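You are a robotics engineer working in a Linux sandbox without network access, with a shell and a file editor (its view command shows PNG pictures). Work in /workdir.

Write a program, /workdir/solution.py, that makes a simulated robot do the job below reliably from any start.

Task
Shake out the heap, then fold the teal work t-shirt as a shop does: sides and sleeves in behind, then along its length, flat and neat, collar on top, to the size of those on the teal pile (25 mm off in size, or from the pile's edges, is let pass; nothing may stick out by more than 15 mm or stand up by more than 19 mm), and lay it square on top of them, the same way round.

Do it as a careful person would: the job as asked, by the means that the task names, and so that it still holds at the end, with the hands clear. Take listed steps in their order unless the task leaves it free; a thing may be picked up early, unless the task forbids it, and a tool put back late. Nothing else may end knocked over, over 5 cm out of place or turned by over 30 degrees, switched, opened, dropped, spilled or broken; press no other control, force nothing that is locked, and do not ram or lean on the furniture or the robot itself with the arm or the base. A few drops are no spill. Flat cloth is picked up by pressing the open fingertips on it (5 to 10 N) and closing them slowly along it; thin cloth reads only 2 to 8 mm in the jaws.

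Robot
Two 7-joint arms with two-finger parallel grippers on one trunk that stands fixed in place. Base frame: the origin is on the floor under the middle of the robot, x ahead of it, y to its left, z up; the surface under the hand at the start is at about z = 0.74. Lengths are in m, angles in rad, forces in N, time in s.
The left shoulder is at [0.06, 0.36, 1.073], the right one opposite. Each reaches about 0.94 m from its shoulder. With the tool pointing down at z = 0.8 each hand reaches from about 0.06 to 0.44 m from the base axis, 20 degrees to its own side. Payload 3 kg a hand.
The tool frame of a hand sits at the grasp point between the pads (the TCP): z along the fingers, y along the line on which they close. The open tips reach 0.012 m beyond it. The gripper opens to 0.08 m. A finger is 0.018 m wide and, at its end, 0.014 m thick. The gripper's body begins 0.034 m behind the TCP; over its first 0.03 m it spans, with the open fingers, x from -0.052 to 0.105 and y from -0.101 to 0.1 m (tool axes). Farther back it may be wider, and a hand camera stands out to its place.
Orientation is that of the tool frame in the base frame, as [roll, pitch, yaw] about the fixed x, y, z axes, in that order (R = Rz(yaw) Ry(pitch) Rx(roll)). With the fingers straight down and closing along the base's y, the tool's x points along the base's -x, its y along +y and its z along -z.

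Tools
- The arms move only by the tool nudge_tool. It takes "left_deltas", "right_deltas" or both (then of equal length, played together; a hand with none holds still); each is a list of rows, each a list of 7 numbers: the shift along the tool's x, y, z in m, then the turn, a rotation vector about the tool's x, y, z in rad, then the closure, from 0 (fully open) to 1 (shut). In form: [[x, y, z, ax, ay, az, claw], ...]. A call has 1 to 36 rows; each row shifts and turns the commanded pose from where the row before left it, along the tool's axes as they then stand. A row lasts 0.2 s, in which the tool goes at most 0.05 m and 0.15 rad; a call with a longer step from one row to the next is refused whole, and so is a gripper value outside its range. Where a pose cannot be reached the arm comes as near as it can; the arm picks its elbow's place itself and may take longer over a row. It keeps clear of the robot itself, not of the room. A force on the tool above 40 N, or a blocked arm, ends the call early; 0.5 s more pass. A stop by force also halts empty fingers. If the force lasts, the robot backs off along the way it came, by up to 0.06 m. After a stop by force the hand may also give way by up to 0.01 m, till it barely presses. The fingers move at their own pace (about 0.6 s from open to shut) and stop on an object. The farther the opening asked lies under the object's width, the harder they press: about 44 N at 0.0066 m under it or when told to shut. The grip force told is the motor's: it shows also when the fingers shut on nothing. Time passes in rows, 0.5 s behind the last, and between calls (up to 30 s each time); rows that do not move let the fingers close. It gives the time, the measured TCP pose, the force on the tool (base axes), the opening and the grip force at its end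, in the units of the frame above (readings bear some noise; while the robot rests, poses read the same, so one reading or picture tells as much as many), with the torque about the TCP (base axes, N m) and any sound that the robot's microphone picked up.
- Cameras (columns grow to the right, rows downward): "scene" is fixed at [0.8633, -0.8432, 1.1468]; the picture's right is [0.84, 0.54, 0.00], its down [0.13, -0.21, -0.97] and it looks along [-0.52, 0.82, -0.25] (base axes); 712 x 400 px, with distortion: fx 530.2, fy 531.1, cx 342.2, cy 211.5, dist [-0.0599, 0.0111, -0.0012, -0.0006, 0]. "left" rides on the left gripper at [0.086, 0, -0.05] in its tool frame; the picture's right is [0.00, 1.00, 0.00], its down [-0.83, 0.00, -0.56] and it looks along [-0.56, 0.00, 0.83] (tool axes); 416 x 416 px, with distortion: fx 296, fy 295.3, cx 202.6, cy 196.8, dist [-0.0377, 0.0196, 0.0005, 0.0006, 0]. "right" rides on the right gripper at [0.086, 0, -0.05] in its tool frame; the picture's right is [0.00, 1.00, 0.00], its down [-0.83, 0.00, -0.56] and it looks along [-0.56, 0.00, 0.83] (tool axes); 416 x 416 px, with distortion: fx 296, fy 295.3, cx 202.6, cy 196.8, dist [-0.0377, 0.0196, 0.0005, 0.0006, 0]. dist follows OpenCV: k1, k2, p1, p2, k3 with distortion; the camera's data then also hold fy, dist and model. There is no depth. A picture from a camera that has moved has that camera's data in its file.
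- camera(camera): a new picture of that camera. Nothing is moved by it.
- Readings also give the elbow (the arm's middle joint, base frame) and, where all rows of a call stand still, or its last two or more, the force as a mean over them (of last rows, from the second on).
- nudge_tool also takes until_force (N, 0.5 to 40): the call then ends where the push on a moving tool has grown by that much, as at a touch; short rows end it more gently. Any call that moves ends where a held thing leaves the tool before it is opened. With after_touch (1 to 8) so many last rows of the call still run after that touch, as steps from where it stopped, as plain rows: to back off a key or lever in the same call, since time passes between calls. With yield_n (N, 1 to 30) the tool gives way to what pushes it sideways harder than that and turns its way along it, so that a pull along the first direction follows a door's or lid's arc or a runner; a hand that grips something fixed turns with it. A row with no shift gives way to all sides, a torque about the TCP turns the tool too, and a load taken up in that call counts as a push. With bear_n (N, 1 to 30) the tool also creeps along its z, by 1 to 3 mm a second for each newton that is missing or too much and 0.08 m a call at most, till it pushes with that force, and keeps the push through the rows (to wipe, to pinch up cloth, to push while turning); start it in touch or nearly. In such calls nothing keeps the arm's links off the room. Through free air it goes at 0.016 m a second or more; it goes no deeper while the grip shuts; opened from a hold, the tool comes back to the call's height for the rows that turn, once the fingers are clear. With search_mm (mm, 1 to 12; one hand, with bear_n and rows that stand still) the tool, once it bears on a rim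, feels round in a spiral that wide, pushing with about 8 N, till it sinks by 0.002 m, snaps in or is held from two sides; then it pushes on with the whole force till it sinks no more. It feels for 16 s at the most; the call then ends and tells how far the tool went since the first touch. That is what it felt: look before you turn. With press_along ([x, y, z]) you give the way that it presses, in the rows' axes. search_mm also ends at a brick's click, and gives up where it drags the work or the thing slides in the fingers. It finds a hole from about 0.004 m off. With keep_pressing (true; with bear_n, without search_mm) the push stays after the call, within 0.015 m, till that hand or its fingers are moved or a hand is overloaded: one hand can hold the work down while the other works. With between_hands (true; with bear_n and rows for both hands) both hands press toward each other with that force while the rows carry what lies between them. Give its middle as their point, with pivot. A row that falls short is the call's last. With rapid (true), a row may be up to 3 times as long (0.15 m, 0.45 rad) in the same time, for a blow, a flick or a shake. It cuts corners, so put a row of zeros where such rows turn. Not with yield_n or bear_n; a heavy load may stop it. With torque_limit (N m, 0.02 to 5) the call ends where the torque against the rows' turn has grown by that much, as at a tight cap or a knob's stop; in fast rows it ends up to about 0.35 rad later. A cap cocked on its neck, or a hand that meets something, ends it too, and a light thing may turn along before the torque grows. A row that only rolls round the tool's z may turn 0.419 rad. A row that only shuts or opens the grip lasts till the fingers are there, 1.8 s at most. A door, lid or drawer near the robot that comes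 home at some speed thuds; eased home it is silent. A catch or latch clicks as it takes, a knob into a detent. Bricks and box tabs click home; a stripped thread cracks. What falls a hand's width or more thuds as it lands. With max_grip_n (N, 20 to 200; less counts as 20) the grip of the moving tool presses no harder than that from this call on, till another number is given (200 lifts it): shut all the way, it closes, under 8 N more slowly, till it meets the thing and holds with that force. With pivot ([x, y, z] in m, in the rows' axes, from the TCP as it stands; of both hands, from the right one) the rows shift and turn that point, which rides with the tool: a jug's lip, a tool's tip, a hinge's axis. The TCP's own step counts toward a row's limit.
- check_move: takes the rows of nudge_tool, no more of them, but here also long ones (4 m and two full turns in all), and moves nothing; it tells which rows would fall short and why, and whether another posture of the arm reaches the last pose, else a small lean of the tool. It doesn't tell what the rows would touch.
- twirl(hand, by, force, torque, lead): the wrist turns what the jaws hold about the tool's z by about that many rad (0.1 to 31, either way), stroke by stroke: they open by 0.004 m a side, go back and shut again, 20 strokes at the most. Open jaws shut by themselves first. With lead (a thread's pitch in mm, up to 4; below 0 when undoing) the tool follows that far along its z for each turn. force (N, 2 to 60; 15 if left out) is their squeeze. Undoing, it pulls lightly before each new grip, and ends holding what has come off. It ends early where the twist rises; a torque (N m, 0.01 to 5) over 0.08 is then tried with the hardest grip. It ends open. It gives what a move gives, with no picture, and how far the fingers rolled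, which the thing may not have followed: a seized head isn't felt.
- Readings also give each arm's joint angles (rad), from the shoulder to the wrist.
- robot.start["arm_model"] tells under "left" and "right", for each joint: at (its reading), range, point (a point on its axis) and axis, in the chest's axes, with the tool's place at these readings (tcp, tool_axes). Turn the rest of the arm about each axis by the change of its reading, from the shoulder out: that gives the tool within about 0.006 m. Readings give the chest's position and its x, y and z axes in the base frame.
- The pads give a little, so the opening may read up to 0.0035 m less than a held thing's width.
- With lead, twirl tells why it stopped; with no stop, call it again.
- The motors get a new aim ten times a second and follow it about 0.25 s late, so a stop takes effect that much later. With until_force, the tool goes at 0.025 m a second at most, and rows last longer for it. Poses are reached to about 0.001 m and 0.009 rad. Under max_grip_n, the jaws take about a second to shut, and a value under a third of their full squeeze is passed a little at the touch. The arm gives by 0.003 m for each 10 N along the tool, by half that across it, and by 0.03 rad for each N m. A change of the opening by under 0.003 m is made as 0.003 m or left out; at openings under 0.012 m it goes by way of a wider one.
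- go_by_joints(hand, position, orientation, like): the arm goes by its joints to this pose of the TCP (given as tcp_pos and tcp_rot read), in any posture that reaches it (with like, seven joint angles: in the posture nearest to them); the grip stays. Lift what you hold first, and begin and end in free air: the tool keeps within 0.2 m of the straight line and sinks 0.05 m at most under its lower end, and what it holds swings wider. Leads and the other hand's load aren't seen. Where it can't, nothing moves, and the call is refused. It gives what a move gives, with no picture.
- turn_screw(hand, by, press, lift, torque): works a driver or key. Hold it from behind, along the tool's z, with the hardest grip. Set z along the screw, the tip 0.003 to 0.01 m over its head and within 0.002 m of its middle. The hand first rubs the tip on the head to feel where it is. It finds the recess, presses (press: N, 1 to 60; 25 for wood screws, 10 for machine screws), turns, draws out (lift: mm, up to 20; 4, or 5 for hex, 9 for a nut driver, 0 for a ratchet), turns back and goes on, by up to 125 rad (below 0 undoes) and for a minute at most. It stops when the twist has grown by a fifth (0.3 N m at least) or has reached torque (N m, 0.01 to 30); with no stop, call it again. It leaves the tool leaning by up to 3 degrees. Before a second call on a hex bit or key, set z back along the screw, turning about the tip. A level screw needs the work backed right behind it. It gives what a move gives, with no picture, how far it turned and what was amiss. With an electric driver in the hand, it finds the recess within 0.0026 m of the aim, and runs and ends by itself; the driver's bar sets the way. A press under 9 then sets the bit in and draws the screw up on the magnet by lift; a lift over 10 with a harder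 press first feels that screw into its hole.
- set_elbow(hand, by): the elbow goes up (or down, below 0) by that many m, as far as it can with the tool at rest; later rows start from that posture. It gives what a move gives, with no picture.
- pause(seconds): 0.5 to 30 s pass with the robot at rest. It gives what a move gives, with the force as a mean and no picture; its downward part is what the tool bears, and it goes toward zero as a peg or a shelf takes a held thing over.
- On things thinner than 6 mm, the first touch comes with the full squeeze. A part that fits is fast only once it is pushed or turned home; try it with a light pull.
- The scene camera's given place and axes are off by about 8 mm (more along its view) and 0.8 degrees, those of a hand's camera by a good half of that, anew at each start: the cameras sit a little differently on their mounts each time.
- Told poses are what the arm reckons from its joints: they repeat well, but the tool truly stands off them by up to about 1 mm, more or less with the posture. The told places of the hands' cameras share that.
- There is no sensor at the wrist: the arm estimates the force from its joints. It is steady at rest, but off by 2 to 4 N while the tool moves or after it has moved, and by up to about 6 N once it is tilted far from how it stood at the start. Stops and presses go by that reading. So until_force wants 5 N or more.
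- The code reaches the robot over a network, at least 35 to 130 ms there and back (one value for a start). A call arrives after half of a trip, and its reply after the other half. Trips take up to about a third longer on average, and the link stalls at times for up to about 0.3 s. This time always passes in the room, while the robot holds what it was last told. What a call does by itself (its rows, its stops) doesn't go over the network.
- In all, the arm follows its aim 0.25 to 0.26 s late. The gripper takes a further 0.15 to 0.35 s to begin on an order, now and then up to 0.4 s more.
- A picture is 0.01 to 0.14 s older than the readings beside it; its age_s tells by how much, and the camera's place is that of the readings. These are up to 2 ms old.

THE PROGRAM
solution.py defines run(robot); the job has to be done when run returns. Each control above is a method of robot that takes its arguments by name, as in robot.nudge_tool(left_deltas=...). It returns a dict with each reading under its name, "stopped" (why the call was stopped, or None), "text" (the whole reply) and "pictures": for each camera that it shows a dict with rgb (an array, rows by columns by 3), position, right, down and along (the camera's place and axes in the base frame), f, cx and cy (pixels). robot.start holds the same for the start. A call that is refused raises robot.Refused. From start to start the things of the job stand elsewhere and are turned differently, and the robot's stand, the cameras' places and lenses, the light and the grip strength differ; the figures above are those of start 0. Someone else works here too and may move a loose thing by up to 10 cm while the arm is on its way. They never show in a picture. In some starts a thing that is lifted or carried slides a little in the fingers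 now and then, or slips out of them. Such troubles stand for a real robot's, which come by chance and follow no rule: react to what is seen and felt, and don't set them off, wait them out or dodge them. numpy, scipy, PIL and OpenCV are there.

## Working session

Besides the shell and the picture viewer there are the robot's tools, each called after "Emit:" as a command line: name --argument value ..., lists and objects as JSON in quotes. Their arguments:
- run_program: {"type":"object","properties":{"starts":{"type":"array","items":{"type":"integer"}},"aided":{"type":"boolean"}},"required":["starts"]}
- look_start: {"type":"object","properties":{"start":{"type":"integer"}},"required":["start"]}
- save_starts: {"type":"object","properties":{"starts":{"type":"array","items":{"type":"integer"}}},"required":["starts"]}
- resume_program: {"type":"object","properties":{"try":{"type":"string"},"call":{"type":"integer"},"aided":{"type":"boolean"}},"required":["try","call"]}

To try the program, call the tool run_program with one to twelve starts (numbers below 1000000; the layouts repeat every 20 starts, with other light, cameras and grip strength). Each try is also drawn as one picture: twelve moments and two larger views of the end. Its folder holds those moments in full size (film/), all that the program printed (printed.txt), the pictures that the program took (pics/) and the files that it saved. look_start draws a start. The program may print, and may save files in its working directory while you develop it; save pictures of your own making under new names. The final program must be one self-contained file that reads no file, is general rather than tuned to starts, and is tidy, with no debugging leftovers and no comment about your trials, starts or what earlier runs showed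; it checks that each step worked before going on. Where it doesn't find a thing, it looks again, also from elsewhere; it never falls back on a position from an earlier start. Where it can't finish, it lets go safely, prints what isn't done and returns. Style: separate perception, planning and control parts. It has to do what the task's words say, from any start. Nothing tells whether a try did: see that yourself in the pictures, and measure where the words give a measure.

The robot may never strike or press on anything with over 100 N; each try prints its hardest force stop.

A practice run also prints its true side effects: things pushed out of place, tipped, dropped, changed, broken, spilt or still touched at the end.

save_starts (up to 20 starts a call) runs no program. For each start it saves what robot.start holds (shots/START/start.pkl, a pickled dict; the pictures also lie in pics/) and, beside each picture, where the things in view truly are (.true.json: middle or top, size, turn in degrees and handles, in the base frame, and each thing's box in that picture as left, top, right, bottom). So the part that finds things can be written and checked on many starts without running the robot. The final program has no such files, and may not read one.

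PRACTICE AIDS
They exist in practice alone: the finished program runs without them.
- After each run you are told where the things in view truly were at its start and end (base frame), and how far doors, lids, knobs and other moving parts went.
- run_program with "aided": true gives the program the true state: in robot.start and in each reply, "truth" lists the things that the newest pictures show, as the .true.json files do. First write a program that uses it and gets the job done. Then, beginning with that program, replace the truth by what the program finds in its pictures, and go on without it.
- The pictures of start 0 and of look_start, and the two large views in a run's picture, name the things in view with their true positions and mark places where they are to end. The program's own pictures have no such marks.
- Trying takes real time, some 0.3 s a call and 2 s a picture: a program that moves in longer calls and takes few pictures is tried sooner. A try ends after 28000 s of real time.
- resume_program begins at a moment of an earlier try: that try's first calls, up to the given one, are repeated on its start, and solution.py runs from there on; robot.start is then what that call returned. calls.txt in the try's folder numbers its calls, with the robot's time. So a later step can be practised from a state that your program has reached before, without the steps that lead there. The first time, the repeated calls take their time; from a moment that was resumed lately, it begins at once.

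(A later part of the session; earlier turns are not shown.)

```bash
cd /workdir; ls; ls src dev runs; wc -l src/*; cat src/1_head.py src/2_see.py
```

```text
build.py
dev
pics
runs
shots
solution.py
src
start0
dev:
base.py
cam.py
e1.py
e2.py
e3.py
e4.py
m0.png
m1.png
m11.py
mont.py
pics.py
sv.py
t2.py
tools.py
v.png
v1.png
x1.py

runs:
002_start1
003_start0
004_start0
004_start1
004_start12
004_start4
005_start4
006_start12
007_start1
008_start1
009_start1
010_start0
010_start1
010_start11
010_start18
010_start9
011_start0
011_start1
011_start11
011_start14
011_start18
011_start2
011_start3
011_start4
011_start5
011_start6
011_start7
011_start8
012_start0
012_start1
012_start11
012_start14
012_start18
012_start2
012_start3
012_start4
012_start5
012_start6
012_start7
012_start8
013_start11

src:
1_head.py
2_see.py
3_plan.py
4_ctrl.py
5_job.py
9_dev.py
   62 src/1_head.py
  277 src/2_see.py
  127 src/3_plan.py
   90 src/4_ctrl.py
  183 src/5_job.py
   43 src/9_dev.py
  782 total
"""Shake out a t-shirt, fold it as a shop does and lay it square on the pile."""
import cv2
import numpy as np
from scipy.optimize import least_squares
from scipy.spatial.transform import Rotation

TABLE = 0.74
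HANDS = ("left", "right")
OTHER = {"left": "right", "right": "left"}
SIDE = {"left": 1, "right": -1}
SHOULDER = {"left": np.array([0.06, 0.36, 1.073]), "right": np.array([0.06, -0.36, 1.073])}
QUARTER = np.pi / 2
rad = np.radians


class Trouble(Exception):
    """A step did not come out as it should."""


def vec(*values):
    return np.array(values, float)


def norm(v):
    return float(np.linalg.norm(v))


def unit(v):
    return np.asarray(v, float) / max(norm(v), 1e-9)


def heading(a):
    return vec(np.cos(a), np.sin(a))


def angle(v):
    return float(np.arctan2(v[1], v[0]))


def perp(v):
    return vec(-v[1], v[0])


def wrap(a, period=2 * np.pi):
    return (a + period / 2) % period - period / 2


class Frame:
    """Axes on the table: v runs along the heading, u to the left of it."""

    def __init__(self, origin, turn):
        self.origin, self.turn = np.asarray(origin, float), turn
        self.along, self.across = heading(turn), perp(heading(turn))

    def point(self, v, u):
        return self.origin + np.multiply.outer(v, self.along) + np.multiply.outer(u, self.across)

    def coords(self, points):
        offset = np.asarray(points)[..., :2] - self.origin
        return offset @ self.along, offset @ self.across


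# ---------------------------------------------------------------- perception

CELL = 0.002
MAP_ORIGIN = vec(0.14, -1.12)
MAP_SHAPE = (500, 780)
MAP_POINTS = MAP_ORIGIN + CELL * np.stack(np.indices(MAP_SHAPE), -1)
ON_TABLE = (abs(MAP_POINTS[..., 0] - 0.68) < 0.4) & (MAP_POINTS[..., 1] < 0.17)
MOUNT_SPREAD = vec(0.004, 0.004, 0.004, 0.008, 0.008, 0.008)
PILE_TOP = 0.785


def at_height(points, z):
    points = np.asarray(points, float)
    return np.concatenate([points, np.full(points.shape[:-1] + (1,), z)], -1)


def cells(points):
    """Map columns and rows of table points, in OpenCV's order."""
    return ((np.asarray(points) - MAP_ORIGIN) / CELL)[..., ::-1]


def disc(radius):
    size = 2 * int(round(radius)) + 1
    return cv2.getStructuringElement(cv2.MORPH_ELLIPSE, (size, size))


class View:
    """One picture with its camera model and its cloth pixels."""

    def __init__(self, picture, mount=np.zeros(6)):
        self.rgb = np.asarray(picture["rgb"])
        self.told_eye = np.asarray(picture["position"], float)
        self.told_axes = np.array([picture["right"], picture["down"], picture["along"]], float)
        self.focal = vec(picture["f"], picture.get("fy", picture["f"]))
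        self.centre = vec(picture["cx"], picture["cy"])
        self.dist = np.array(picture.get("dist", [0] * 5), float)
        self.remount(mount)
        red, green, blue = cv2.split(cv2.GaussianBlur(self.rgb.astype(np.float32), (0, 0), 0.7))
        self.cloth = (green - red > 0.14 * (green + red) + 2) & (green > 0.85 * blue)
        rows, columns = np.indices(self.cloth.shape)
        self.clear = (rows < self.centre[1] + 0.26 * self.focal[1]) | (abs(columns - self.centre[0]) < 0.27 * self.focal[0])

    def remount(self, mount):
        """Correct the told camera place by a shift and a turn in the camera's own axes."""
        self.eye = self.told_eye + mount[:3] @ self.told_axes
        self.axes = Rotation.from_rotvec(mount[3:]).as_matrix().T @ self.told_axes

    def project(self, points):
        local = (np.asarray(points, float) - self.eye) @ self.axes.T
        depth = np.maximum(local[..., 2], 1e-6)
        x, y = local[..., 0] / depth, local[..., 1] / depth
        k1, k2, p1, p2, k3 = self.dist
        r2 = np.minimum(x * x + y * y, 2.0)
        gain = 1 + r2 * (k1 + r2 * (k2 + r2 * k3))
        u = x * gain + 2 * p1 * x * y + p2 * (r2 + 2 * x * x)
        v = y * gain + p1 * (r2 + 2 * y * y) + 2 * p2 * x * y
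        return np.clip(self.centre + self.focal * np.stack([u, v], -1), -3000, 3000)

    def on_plane(self, pixels, z):
        matrix = np.eye(3)
        matrix[[0, 1], [0, 1]], matrix[:2, 2] = self.focal, self.centre
        flat = cv2.undistortPoints(np.asarray(pixels, float).reshape(-1, 1, 2), matrix, self.dist)
        rays = at_height(flat[:, 0], 1.0) @ self.axes
        return self.eye[:2] + rays[:, :2] * (z - self.eye[2]) / rays[:, 2:]

    def sample(self, image, points):
        """The image's values at a two-dimensional array of points in space."""
        pixels = self.project(points).astype(np.float32)
        return cv2.remap(image.astype(np.float32), pixels[..., 0], pixels[..., 1], cv2.INTER_LINEAR)

    def from_above(self, image, z):
        return self.sample(image, at_height(MAP_POINTS, z))

    def beside(self, pile):
        """The pixels that do not show the pile."""
        box = np.concatenate([at_height(pile.corners(0.012), z) for z in (TABLE, PILE_TOP + 0.005)])
        hidden = np.zeros(self.cloth.shape, np.uint8)
        if ((box - self.eye) @ self.axes[2]).min() > 0.05:
            cv2.fillConvexPoly(hidden, cv2.convexHull(self.project(box).astype(np.int32)), 1)
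        return hidden == 0

    def grain(self):
        """The fine pattern of the table top on the map, and where it can be seen."""
        bare = cv2.erode((self.clear & ~self.cloth).astype(np.uint8), disc(5))
        seen = (self.from_above(bare, TABLE) > 0.99) & ON_TABLE
        shade = self.from_above(np.log(self.rgb.mean(2) + 8), TABLE)
        weight = seen.astype(np.float32)
        fine, broad = (cv2.GaussianBlur(shade * weight, (0, 0), s) / (cv2.GaussianBlur(weight, (0, 0), s) + 1e-6)
                       for s in (0.9, 5))
        return np.clip(fine - broad, -0.06, 0.06) * weight, seen


def match_grain(first, second, search):
    """Places of the table top that two grain maps both show: (place, place, weight matrix)."""
    half = 28
    for row in range(half + search, MAP_SHAPE[0] - half - search, half):
        for column in range(half + search, MAP_SHAPE[1] - half - search, half):
            inner = np.s_[row - half:row + half + 1, column - half:column + half + 1]
            outer = np.s_[row - half - search:row + half + search + 1, column - half - search:column + half + search + 1]
            if (first[1][inner] & second[1][inner]).mean() < 0.7:
                continue
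            score = cv2.matchTemplate(second[0][outer], first[0][inner], cv2.TM_CCOEFF_NORMED)
            _, best, _, (c, r) = cv2.minMaxLoc(score)
            if best < 0.4 or min(r, c) < 1 or max(r, c) >= 2 * search:
                continue
            near = score[r - 1:r + 2, c - 1:c + 2]
            slope = vec(near[2, 1] - near[0, 1], near[1, 2] - near[1, 0]) / 2
            bend = np.maximum(2 * best - vec(near[2, 1] + near[0, 1], near[1, 2] + near[1, 0]), 1e-3)
            shift = vec(r, c) - search + slope / bend
            yield MAP_POINTS[row, column], MAP_POINTS[row, column] + CELL * shift, np.sqrt(bend / 0.2)


def calibrate(views):
    """The mount correction under which the views of one camera agree on the table's grain."""
    mount = np.zeros(6)
    for search in (16, 5):
        grains = [view.grain() for view in views]
        pairs = []
        for i, j in zip(*np.triu_indices(len(views), 1)):
            found = list(match_grain(grains[i], grains[j], search))
            if found:
                a, b, weights = map(np.array, zip(*found))
                pairs.append((views[i], views[i].project(at_height(a, TABLE)),
                              views[j], views[j].project(at_height(b, TABLE)), weights))

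        def misfit(trial):
            for view in views:
                view.remount(trial)
            gaps = [((one.on_plane(p, TABLE) - two.on_plane(q, TABLE)) * w).ravel() for one, p, two, q, w in pairs]
            return np.concatenate(gaps + [0.001 * trial / MOUNT_SPREAD])

        for scale in (0.004, 0.0007):
            mount = least_squares(misfit, mount, loss="cauchy", f_scale=scale, x_scale=MOUNT_SPREAD).x
        r = misfit(mount)
        dbg('calib', mount[:3] * 1e3, np.degrees(mount[3:]), [len(p[1]) for p in pairs], np.percentile(abs(r), [50, 80]) * 1e3)  #DEV
    return mount


class Rectangle(Frame):
    """A folded shirt or the pile, seen from above; the origin is its middle."""

    def __init__(self, origin, turn, length, width):
        super().__init__(origin, turn)
        self.length, self.width = length, width

    def corners(self, margin=0.0):
        return self.point(vec(-1, -1, 1, 1) * (self.length / 2 + margin),
                          vec(-1, 1, 1, -1) * (self.width / 2 + margin))


class Patch:
    """A connected piece of cloth on the table map."""

    def __init__(self, mask):
        contours, _ = cv2.findContours(mask.astype(np.uint8), cv2.RETR_EXTERNAL, cv2.CHAIN_APPROX_NONE)
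        contour = max(contours, key=len)
        self.mask = cv2.drawContours(np.zeros(MAP_SHAPE, np.uint8), [contour], -1, 1, -1) > 0
        self.outline = MAP_ORIGIN + CELL * contour[:, 0, ::-1]
        self.points = MAP_POINTS[self.mask]
        self.area = len(self.points) * CELL ** 2
        self.middle = self.points.mean(0)

    def inward(self, place, radius=0.06):
        near = self.points[np.linalg.norm(self.points - place, axis=1) < radius]
        return unit(near.mean(0) - place)

    def tip(self, way):
        """The end that lies farthest along a direction."""
        reach = self.points @ way
        return self.points[reach > reach.max() - 0.005].mean(0)

    def lobes(self):
        """Places on the outline, those that stick out most first."""
        kernel = disc(0.1 / CELL).astype(np.float32)
        filled = cv2.filter2D(self.mask.astype(np.float32), -1, kernel / kernel.sum())
        columns, rows = np.round(cells(self.outline)).astype(int).T
        found = []
        for place in self.outline[np.argsort(filled[rows, columns])]:
            if all(norm(place - other) > 0.08 for other in found):
                found.append(place)
        return found


def patches(mask, least=0.004):
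    """The pieces of a mask, the largest first."""
    clean = cv2.morphologyEx(mask.astype(np.uint8), cv2.MORPH_OPEN, disc(1))
    clean = cv2.morphologyEx(clean, cv2.MORPH_CLOSE, disc(2))
    _, labels, stats, _ = cv2.connectedComponentsWithStats(clean)
    order = 1 + np.argsort(-stats[1:, cv2.CC_STAT_AREA])
    return [Patch(labels == k) for k in order if stats[k, cv2.CC_STAT_AREA] * CELL ** 2 > least]


def find_shirt(views, pile, z=TABLE + 0.005):
    """The largest piece of cloth beside the pile that no view shows as bare table."""
    cloth, bare = np.zeros((2, *MAP_SHAPE), bool)
    for view in views:
        cloth |= view.from_above(view.cloth & view.beside(pile), z) > 0.5
        bare |= view.from_above(~view.cloth & view.clear & view.beside(pile), z) > 0.5
    found = patches(cloth & ~bare, 0.001)
    return found[0] if found else None


def find_pile(view):
    """The piece of cloth that fills its bounding rectangle best."""
    best, best_fill = None, 0.88
    for patch in patches(view.from_above(view.cloth, PILE_TOP) > 0.5, 0.05):
        middle, size, degrees = cv2.minAreaRect(patch.outline.astype(np.float32))
        turn = wrap(rad(degrees) + (QUARTER if size[1] > size[0] else 0), np.pi)
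        fill = patch.area / (size[0] * size[1])
        if fill > best_fill:
            best, best_fill = Rectangle(middle, turn, max(size), min(size)), fill
    return best


def track_pile(view, pile):
    """The pile near its last known place, also where the shirt lies against it."""
    step, half = 0.004, 0.28
    grid = step * (np.stack(np.indices((201, 201)), -1) - 100)
    seen = view.sample(view.cloth, at_height(pile.origin + grid, PILE_TOP))
    count = int(half / step)
    local = grid[100 - count:101 + count, 100 - count:101 + count]
    best = (0.6, pile)
    for turn in pile.turn + rad(np.arange(-30, 31, 2)):
        v, u = Frame((0, 0), turn).coords(local)
        outside = np.maximum(abs(v) - pile.length / 2, abs(u) - pile.width / 2)
        inner, outer = (outside < 0) & (outside > -0.04), (outside > 0) & (outside < 0.04)
        template = (inner / inner.sum() - outer / outer.sum()).astype(np.float32)
        _, score, _, (column, row) = cv2.minMaxLoc(cv2.matchTemplate(seen, template, cv2.TM_CCORR))
        if score > best[0]:
            middle = pile.origin + grid[row + count, column + count]
            best = (score, Rectangle(middle, turn, pile.length, pile.width))
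    return best[1]


def hanging_length(view, pile, grip):
    """How far the cloth hangs down from a grip, seen from the side."""
    normal = unit(grip[:2] - view.eye[:2])
    drop, aside = np.meshgrid(np.arange(0.05, 0.9, 0.004), np.arange(-0.25, 0.25, 0.004), indexing="ij")
    sheet = np.dstack([grip[:2] + aside[..., None] * perp(normal), grip[2] - drop])
    seen = (view.sample(view.cloth & view.beside(pile), sheet) > 0.5).astype(np.uint8)
    count, labels, stats, _ = cv2.connectedComponentsWithStats(seen)
    if count < 2:
        return 0.0
    largest = labels == 1 + np.argmax(stats[1:, cv2.CC_STAT_AREA])
    return float(drop[largest].max()) if drop[largest].min() < 0.25 else 0.0


def cloth_below(view, pile, grip):
    """The share of cloth straight under a hand that holds a sheet spread along y."""
    drop, aside = np.meshgrid(np.arange(0.14, 0.28, 0.01), np.arange(-0.1, 0.101, 0.01), indexing="ij")
    sheet = grip + np.dstack([0 * drop, aside, -drop])
    return float(view.sample(view.cloth & view.beside(pile), sheet).mean())


def fit_body(patch, guess):
    """The frame of a shirt that lies flat: origin in the middle of the hem, v away from the collar."""
    frame = guess
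    for _ in range(3):
        v, u = frame.coords(patch.points)
        hem = np.percentile(v, 99)
        levels = hem - np.arange(0.05, 0.36, 0.02)
        spans = np.array([(u[band].min(), u[band].max()) for band in (abs(v - level) < 0.01 for level in levels) if band.any()])
        if len(spans) < len(levels):
            return None
        slope, offset = np.polyfit(levels, spans.mean(1), 1)
        frame = Frame(frame.point(hem, offset + slope * hem), frame.turn + np.arctan(slope))
    v, u = frame.coords(patch.points)
    hem = np.median([v[abs(u - level) < 0.01].max() for level in np.linspace(-0.1, 0.1, 11)])
    return Rectangle(frame.point(hem, 0), frame.turn, hem - v.min(), float(np.median(np.ptp(spans, axis=1))))


def edge_at(patch, frame, level, side):
    """How far to one side the cloth reaches at a level along the frame."""
    v, u = frame.coords(patch.points)
    return float((side * u[abs(v - level) < 0.012]).max())
```

```bash
cd /workdir; cat src/3_plan.py src/4_ctrl.py
```

```text
# ------------------------------------------------------------------ planning
# A pose is [x, y, z, yaw, lean_x, lean_y, closure]. With yaw 0 the jaws close along y and the
# camera is on the robot's side; lean is the way the fingers point off the vertical, times the angle.
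# A closure of NaN leaves the jaws as they are.

DOWN = np.diag([-1.0, 1.0, -1.0])
CAMERA_PLACE = vec(0.086, 0, -0.05)
CAMERA_AXIS = vec(-0.561, 0, 0.828)
KEEP = np.nan


def tool_axes(yaw, lean):
    tilt = Rotation.from_rotvec([lean[1], -lean[0], 0])
    return (tilt * Rotation.from_rotvec([0, 0, yaw])).as_matrix() @ DOWN


def azimuth(hand, place):
    return angle(np.asarray(place)[:2] - SHOULDER[hand][:2])


def middle_yaw(hand, place):
    """The yaw at which the wrist stands in the middle of its range."""
    return azimuth(hand, place) - SIDE[hand] * np.pi / 4


def stretch(hand, place, lean):
    """The distance from shoulder to wrist that a pose needs; the arm allows 0.719 m."""
    fingers = tool_axes(0, lean)[:, 2]
    flange = np.asarray(place) - 0.21 * fingers - SHOULDER[hand]
    along = flange @ fingers
    return np.hypot(along, norm(flange - along * fingers) - 0.088)


def easy_lean(hand, place, way=None, most=90, limit=0.68):
    """The least lean along a direction that keeps the elbow bent."""
    way = heading(azimuth(hand, place)) if way is None else way
    tilts = rad(np.arange(0, most + 1.0, 2))
    needs = np.array([stretch(hand, place, tilt * way) for tilt in tilts])
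    return tilts[np.argmax(needs <= max(limit, needs.min() + 0.004))] * way


def pose(hand, place, yaw=None, lean=None, closure=KEEP):
    yaw = azimuth(hand, place) if yaw is None else yaw
    lean = easy_lean(hand, place) if lean is None else lean
    if np.isscalar(lean):
        lean = lean * heading(azimuth(hand, place))
    middle = middle_yaw(hand, place)
    return vec(*place, middle + wrap(yaw - middle), *lean, closure)


def camera_pose(hand, eye, target, yaw=None):
    """The pose that puts a hand's camera at a place and aims it at a target."""
    sight = unit(target - eye)
    yaw = angle(sight) if yaw is None else yaw
    lean = least_squares(lambda lean: tool_axes(yaw, lean) @ CAMERA_AXIS - sight, [0, 0]).x
    return pose(hand, eye - tool_axes(yaw, lean) @ CAMERA_PLACE, yaw, lean, 0.0)


def shifted(start, dx=0.0, dy=0.0, dz=0.0, closure=None):
    moved = start + vec(dx, dy, dz, 0, 0, 0, 0)
    if closure is not None:
        moved[6] = closure
    return moved


def turn_between(a, b):
    return Rotation.from_matrix(tool_axes(a[3], a[4:6]).T @ tool_axes(b[3], b[4:6])).magnitude()


def interpolate(starts, ways, step, turn):
    """One pose per row for each hand; the hands pass their way points together."""
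    now, paths = dict(starts), {hand: [] for hand in ways}
    for k in range(max(map(len, ways.values()))):
        goals, count = {}, 1
        for hand, way in ways.items():
            goal = way[min(k, len(way) - 1)]
            goals[hand] = np.where(np.isnan(goal), now[hand], goal)
            marks = np.linspace(now[hand], goals[hand], 5)
            turned = sum(turn_between(a, b) for a, b in zip(marks, marks[1:]))
            count = max(count, int(np.ceil(max(norm(marks[-1, :3] - marks[0, :3]) / step, turned / turn))))
        for hand in ways:
            paths[hand] += list(np.linspace(now[hand], goals[hand], count + 1)[1:])
        now = goals
    return paths


def calmed(path, rows):
    """A path averaged over one swing of the hanging cloth, so that it leaves no swing behind."""
    padded = np.array([path[0]] * (rows - 1) + list(path) + [path[-1]] * (rows - 1))
    return [padded[k:k + rows].mean(0) for k in range(len(path) + rows - 1)]


def to_rows(place, axes, path, scale=1):
    """Poses as steps in the tool's own axes."""
    rows = []
    for goal in path:
        shift = axes.T @ (goal[:3] - place)
        turn = Rotation.from_matrix(axes.T @ tool_axes(goal[3], goal[4:6])).as_rotvec()
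        shift *= min(1, 0.0499 * scale / max(norm(shift), 1e-9))
        turn *= min(1, 0.1499 * scale / max(norm(turn), 1e-9))
        rows.append([*map(float, shift), *map(float, turn), float(np.clip(goal[6], 0, 1))])
        place, axes = place + axes @ shift, axes @ Rotation.from_rotvec(turn).as_matrix()
    return rows


def pinch_pose(hand, place, closing, near_yaw=None):
    """Fingertips on the cloth, closing along a direction, with the wrist in easy range.

    Far out the hand has to lean. It then closes across its reach with the camera on the high side,
    so that both fingertips and nothing else meet the table."""
    tcp = vec(*place, TABLE + 0.012)
    lean = easy_lean(hand, tcp, most=34, limit=0.70)
    if norm(lean) > rad(5):
        return pose(hand, tcp, azimuth(hand, place) + np.pi, lean)
    near_yaw = middle_yaw(hand, place) if near_yaw is None else near_yaw
    return pose(hand, tcp, near_yaw + wrap(angle(closing) + QUARTER - near_yaw, np.pi), 0)


def can_pinch(hand, place):
    return 0.27 < norm(place - SHOULDER[hand][:2]) < 0.87


def sheet_pose(hand, place, yaw, forward):
    """A hand that holds up an edge: it leans only across that edge."""
    return pose(hand, place, yaw, easy_lean(hand, place, forward))


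# ------------------------------------------------------------------- control

PINCH_OPENING = 1 - 0.05 / 0.08
PINCH_FORCE = 7
HELD_WIDTH = 0.0015


class Arms:
    """Moves the two hands and keeps their newest readings."""

    def __init__(self, robot):
        self.robot = robot
        self.readings = dict(robot.start)
        self.mounts = {hand: np.zeros(6) for hand in HANDS}
        self.closure = {hand: 1.0 if self.width(hand) < 0.02 else 0.0 for hand in HANDS}

    def place(self, hand):
        return np.array(self.readings[hand + "_tcp_pos"], float)

    def axes(self, hand):
        return Rotation.from_euler("xyz", self.readings[hand + "_tcp_rot"]).as_matrix()

    def width(self, hand):
        return self.readings[hand + "_gripper_width"]

    def holds(self, hand):
        return self.closure[hand] > 0.9 and self.width(hand) > HELD_WIDTH

    def here(self, hand):
        axes, place = self.axes(hand), self.place(hand)
        lean = unit(axes[:2, 2]) * np.arccos(np.clip(-axes[2, 2], -1, 1))
        level = tool_axes(0, lean)
        yaw = np.arctan2(-axes[:, 0] @ level[:, 1], axes[:, 0] @ level[:, 0])
        guess = azimuth(hand, place) + SIDE[hand] * self.readings[hand + "_joint angles"][6]
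        return vec(*place, guess + wrap(yaw - guess), *lean, KEEP)

    def send(self, rows, **options):
        try:
            reply = self.robot.nudge_tool(**{hand + "_deltas": r for hand, r in rows.items()}, **options)
        except self.robot.Refused as refusal:
            raise Trouble(f"a move was refused: {refusal}") from refusal
        self.readings.update(reply)
        self.closure.update({hand: r[-1][6] for hand, r in rows.items()})
        if reply.get("stopped") and "until_force" not in options:
            raise Trouble(reply["stopped"])

    def play(self, paths, slack=0.03, **options):
        scale = 3 if options.get("rapid") else 1
        for first in range(0, max(map(len, paths.values())), 36):
            self.send({hand: to_rows(self.place(hand), self.axes(hand), path[first:first + 36], scale)
                       for hand, path in paths.items()}, **options)
        for hand, path in paths.items():
            miss = norm(self.place(hand) - path[-1][:3])
            if miss > .006: dbg('SHORT', hand, miss, path[-1])  #DEV
            if miss > slack:
                raise Trouble(f"the {hand} hand did not get to its place")

    def go(self, ways, step=0.048, turn=0.14, calm=0, **options):
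        """Move hands through way points: {hand: pose or list of poses}."""
        ways = {hand: way if isinstance(way, list) else [way] for hand, way in ways.items()}
        starts = {hand: shifted(self.here(hand), closure=self.closure[hand]) for hand in ways}
        paths = interpolate(starts, ways, step, turn)
        if calm:
            paths = {hand: calmed([starts[hand]] + path, calm)[1:] for hand, path in paths.items()}
        self.play(paths, **options)

    def look(self, hand):
        reply = self.robot.camera(camera=hand)
        self.readings.update(reply)
        return View(reply["pictures"][hand], self.mounts[hand])

    def pinch(self, poses):
        """Press the open fingertips on the cloth and close them along it."""
        self.go({hand: [shifted(p, dz=0.07, closure=PINCH_OPENING), shifted(p, dz=0.01, closure=PINCH_OPENING)]
                 for hand, p in poses.items()}, slack=0.012)
        self.send({hand: [[0] * 6 + [PINCH_OPENING]] * 2 for hand in poses}, bear_n=PINCH_FORCE)
        self.send({hand: [[0] * 6 + [1]] for hand in poses}, bear_n=PINCH_FORCE)
        self.check_grip(poses)

    def check_grip(self, hands):
        for hand in hands:
            if not self.holds(hand):
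                raise Trouble(f"the {hand} hand holds no cloth")

    def let_go(self, hands, rise=0.1):
        """Open the jaws and draw them off the cloth."""
        heights = [0.001, 0.002, 0.003, 0.004, 0.005, 0.02, *np.linspace(0.02, rise, 2 + int(rise / 0.05))[1:]]
        self.play({hand: [shifted(self.here(hand), dz=dz, closure=PINCH_OPENING) for dz in heights] for hand in hands})
```

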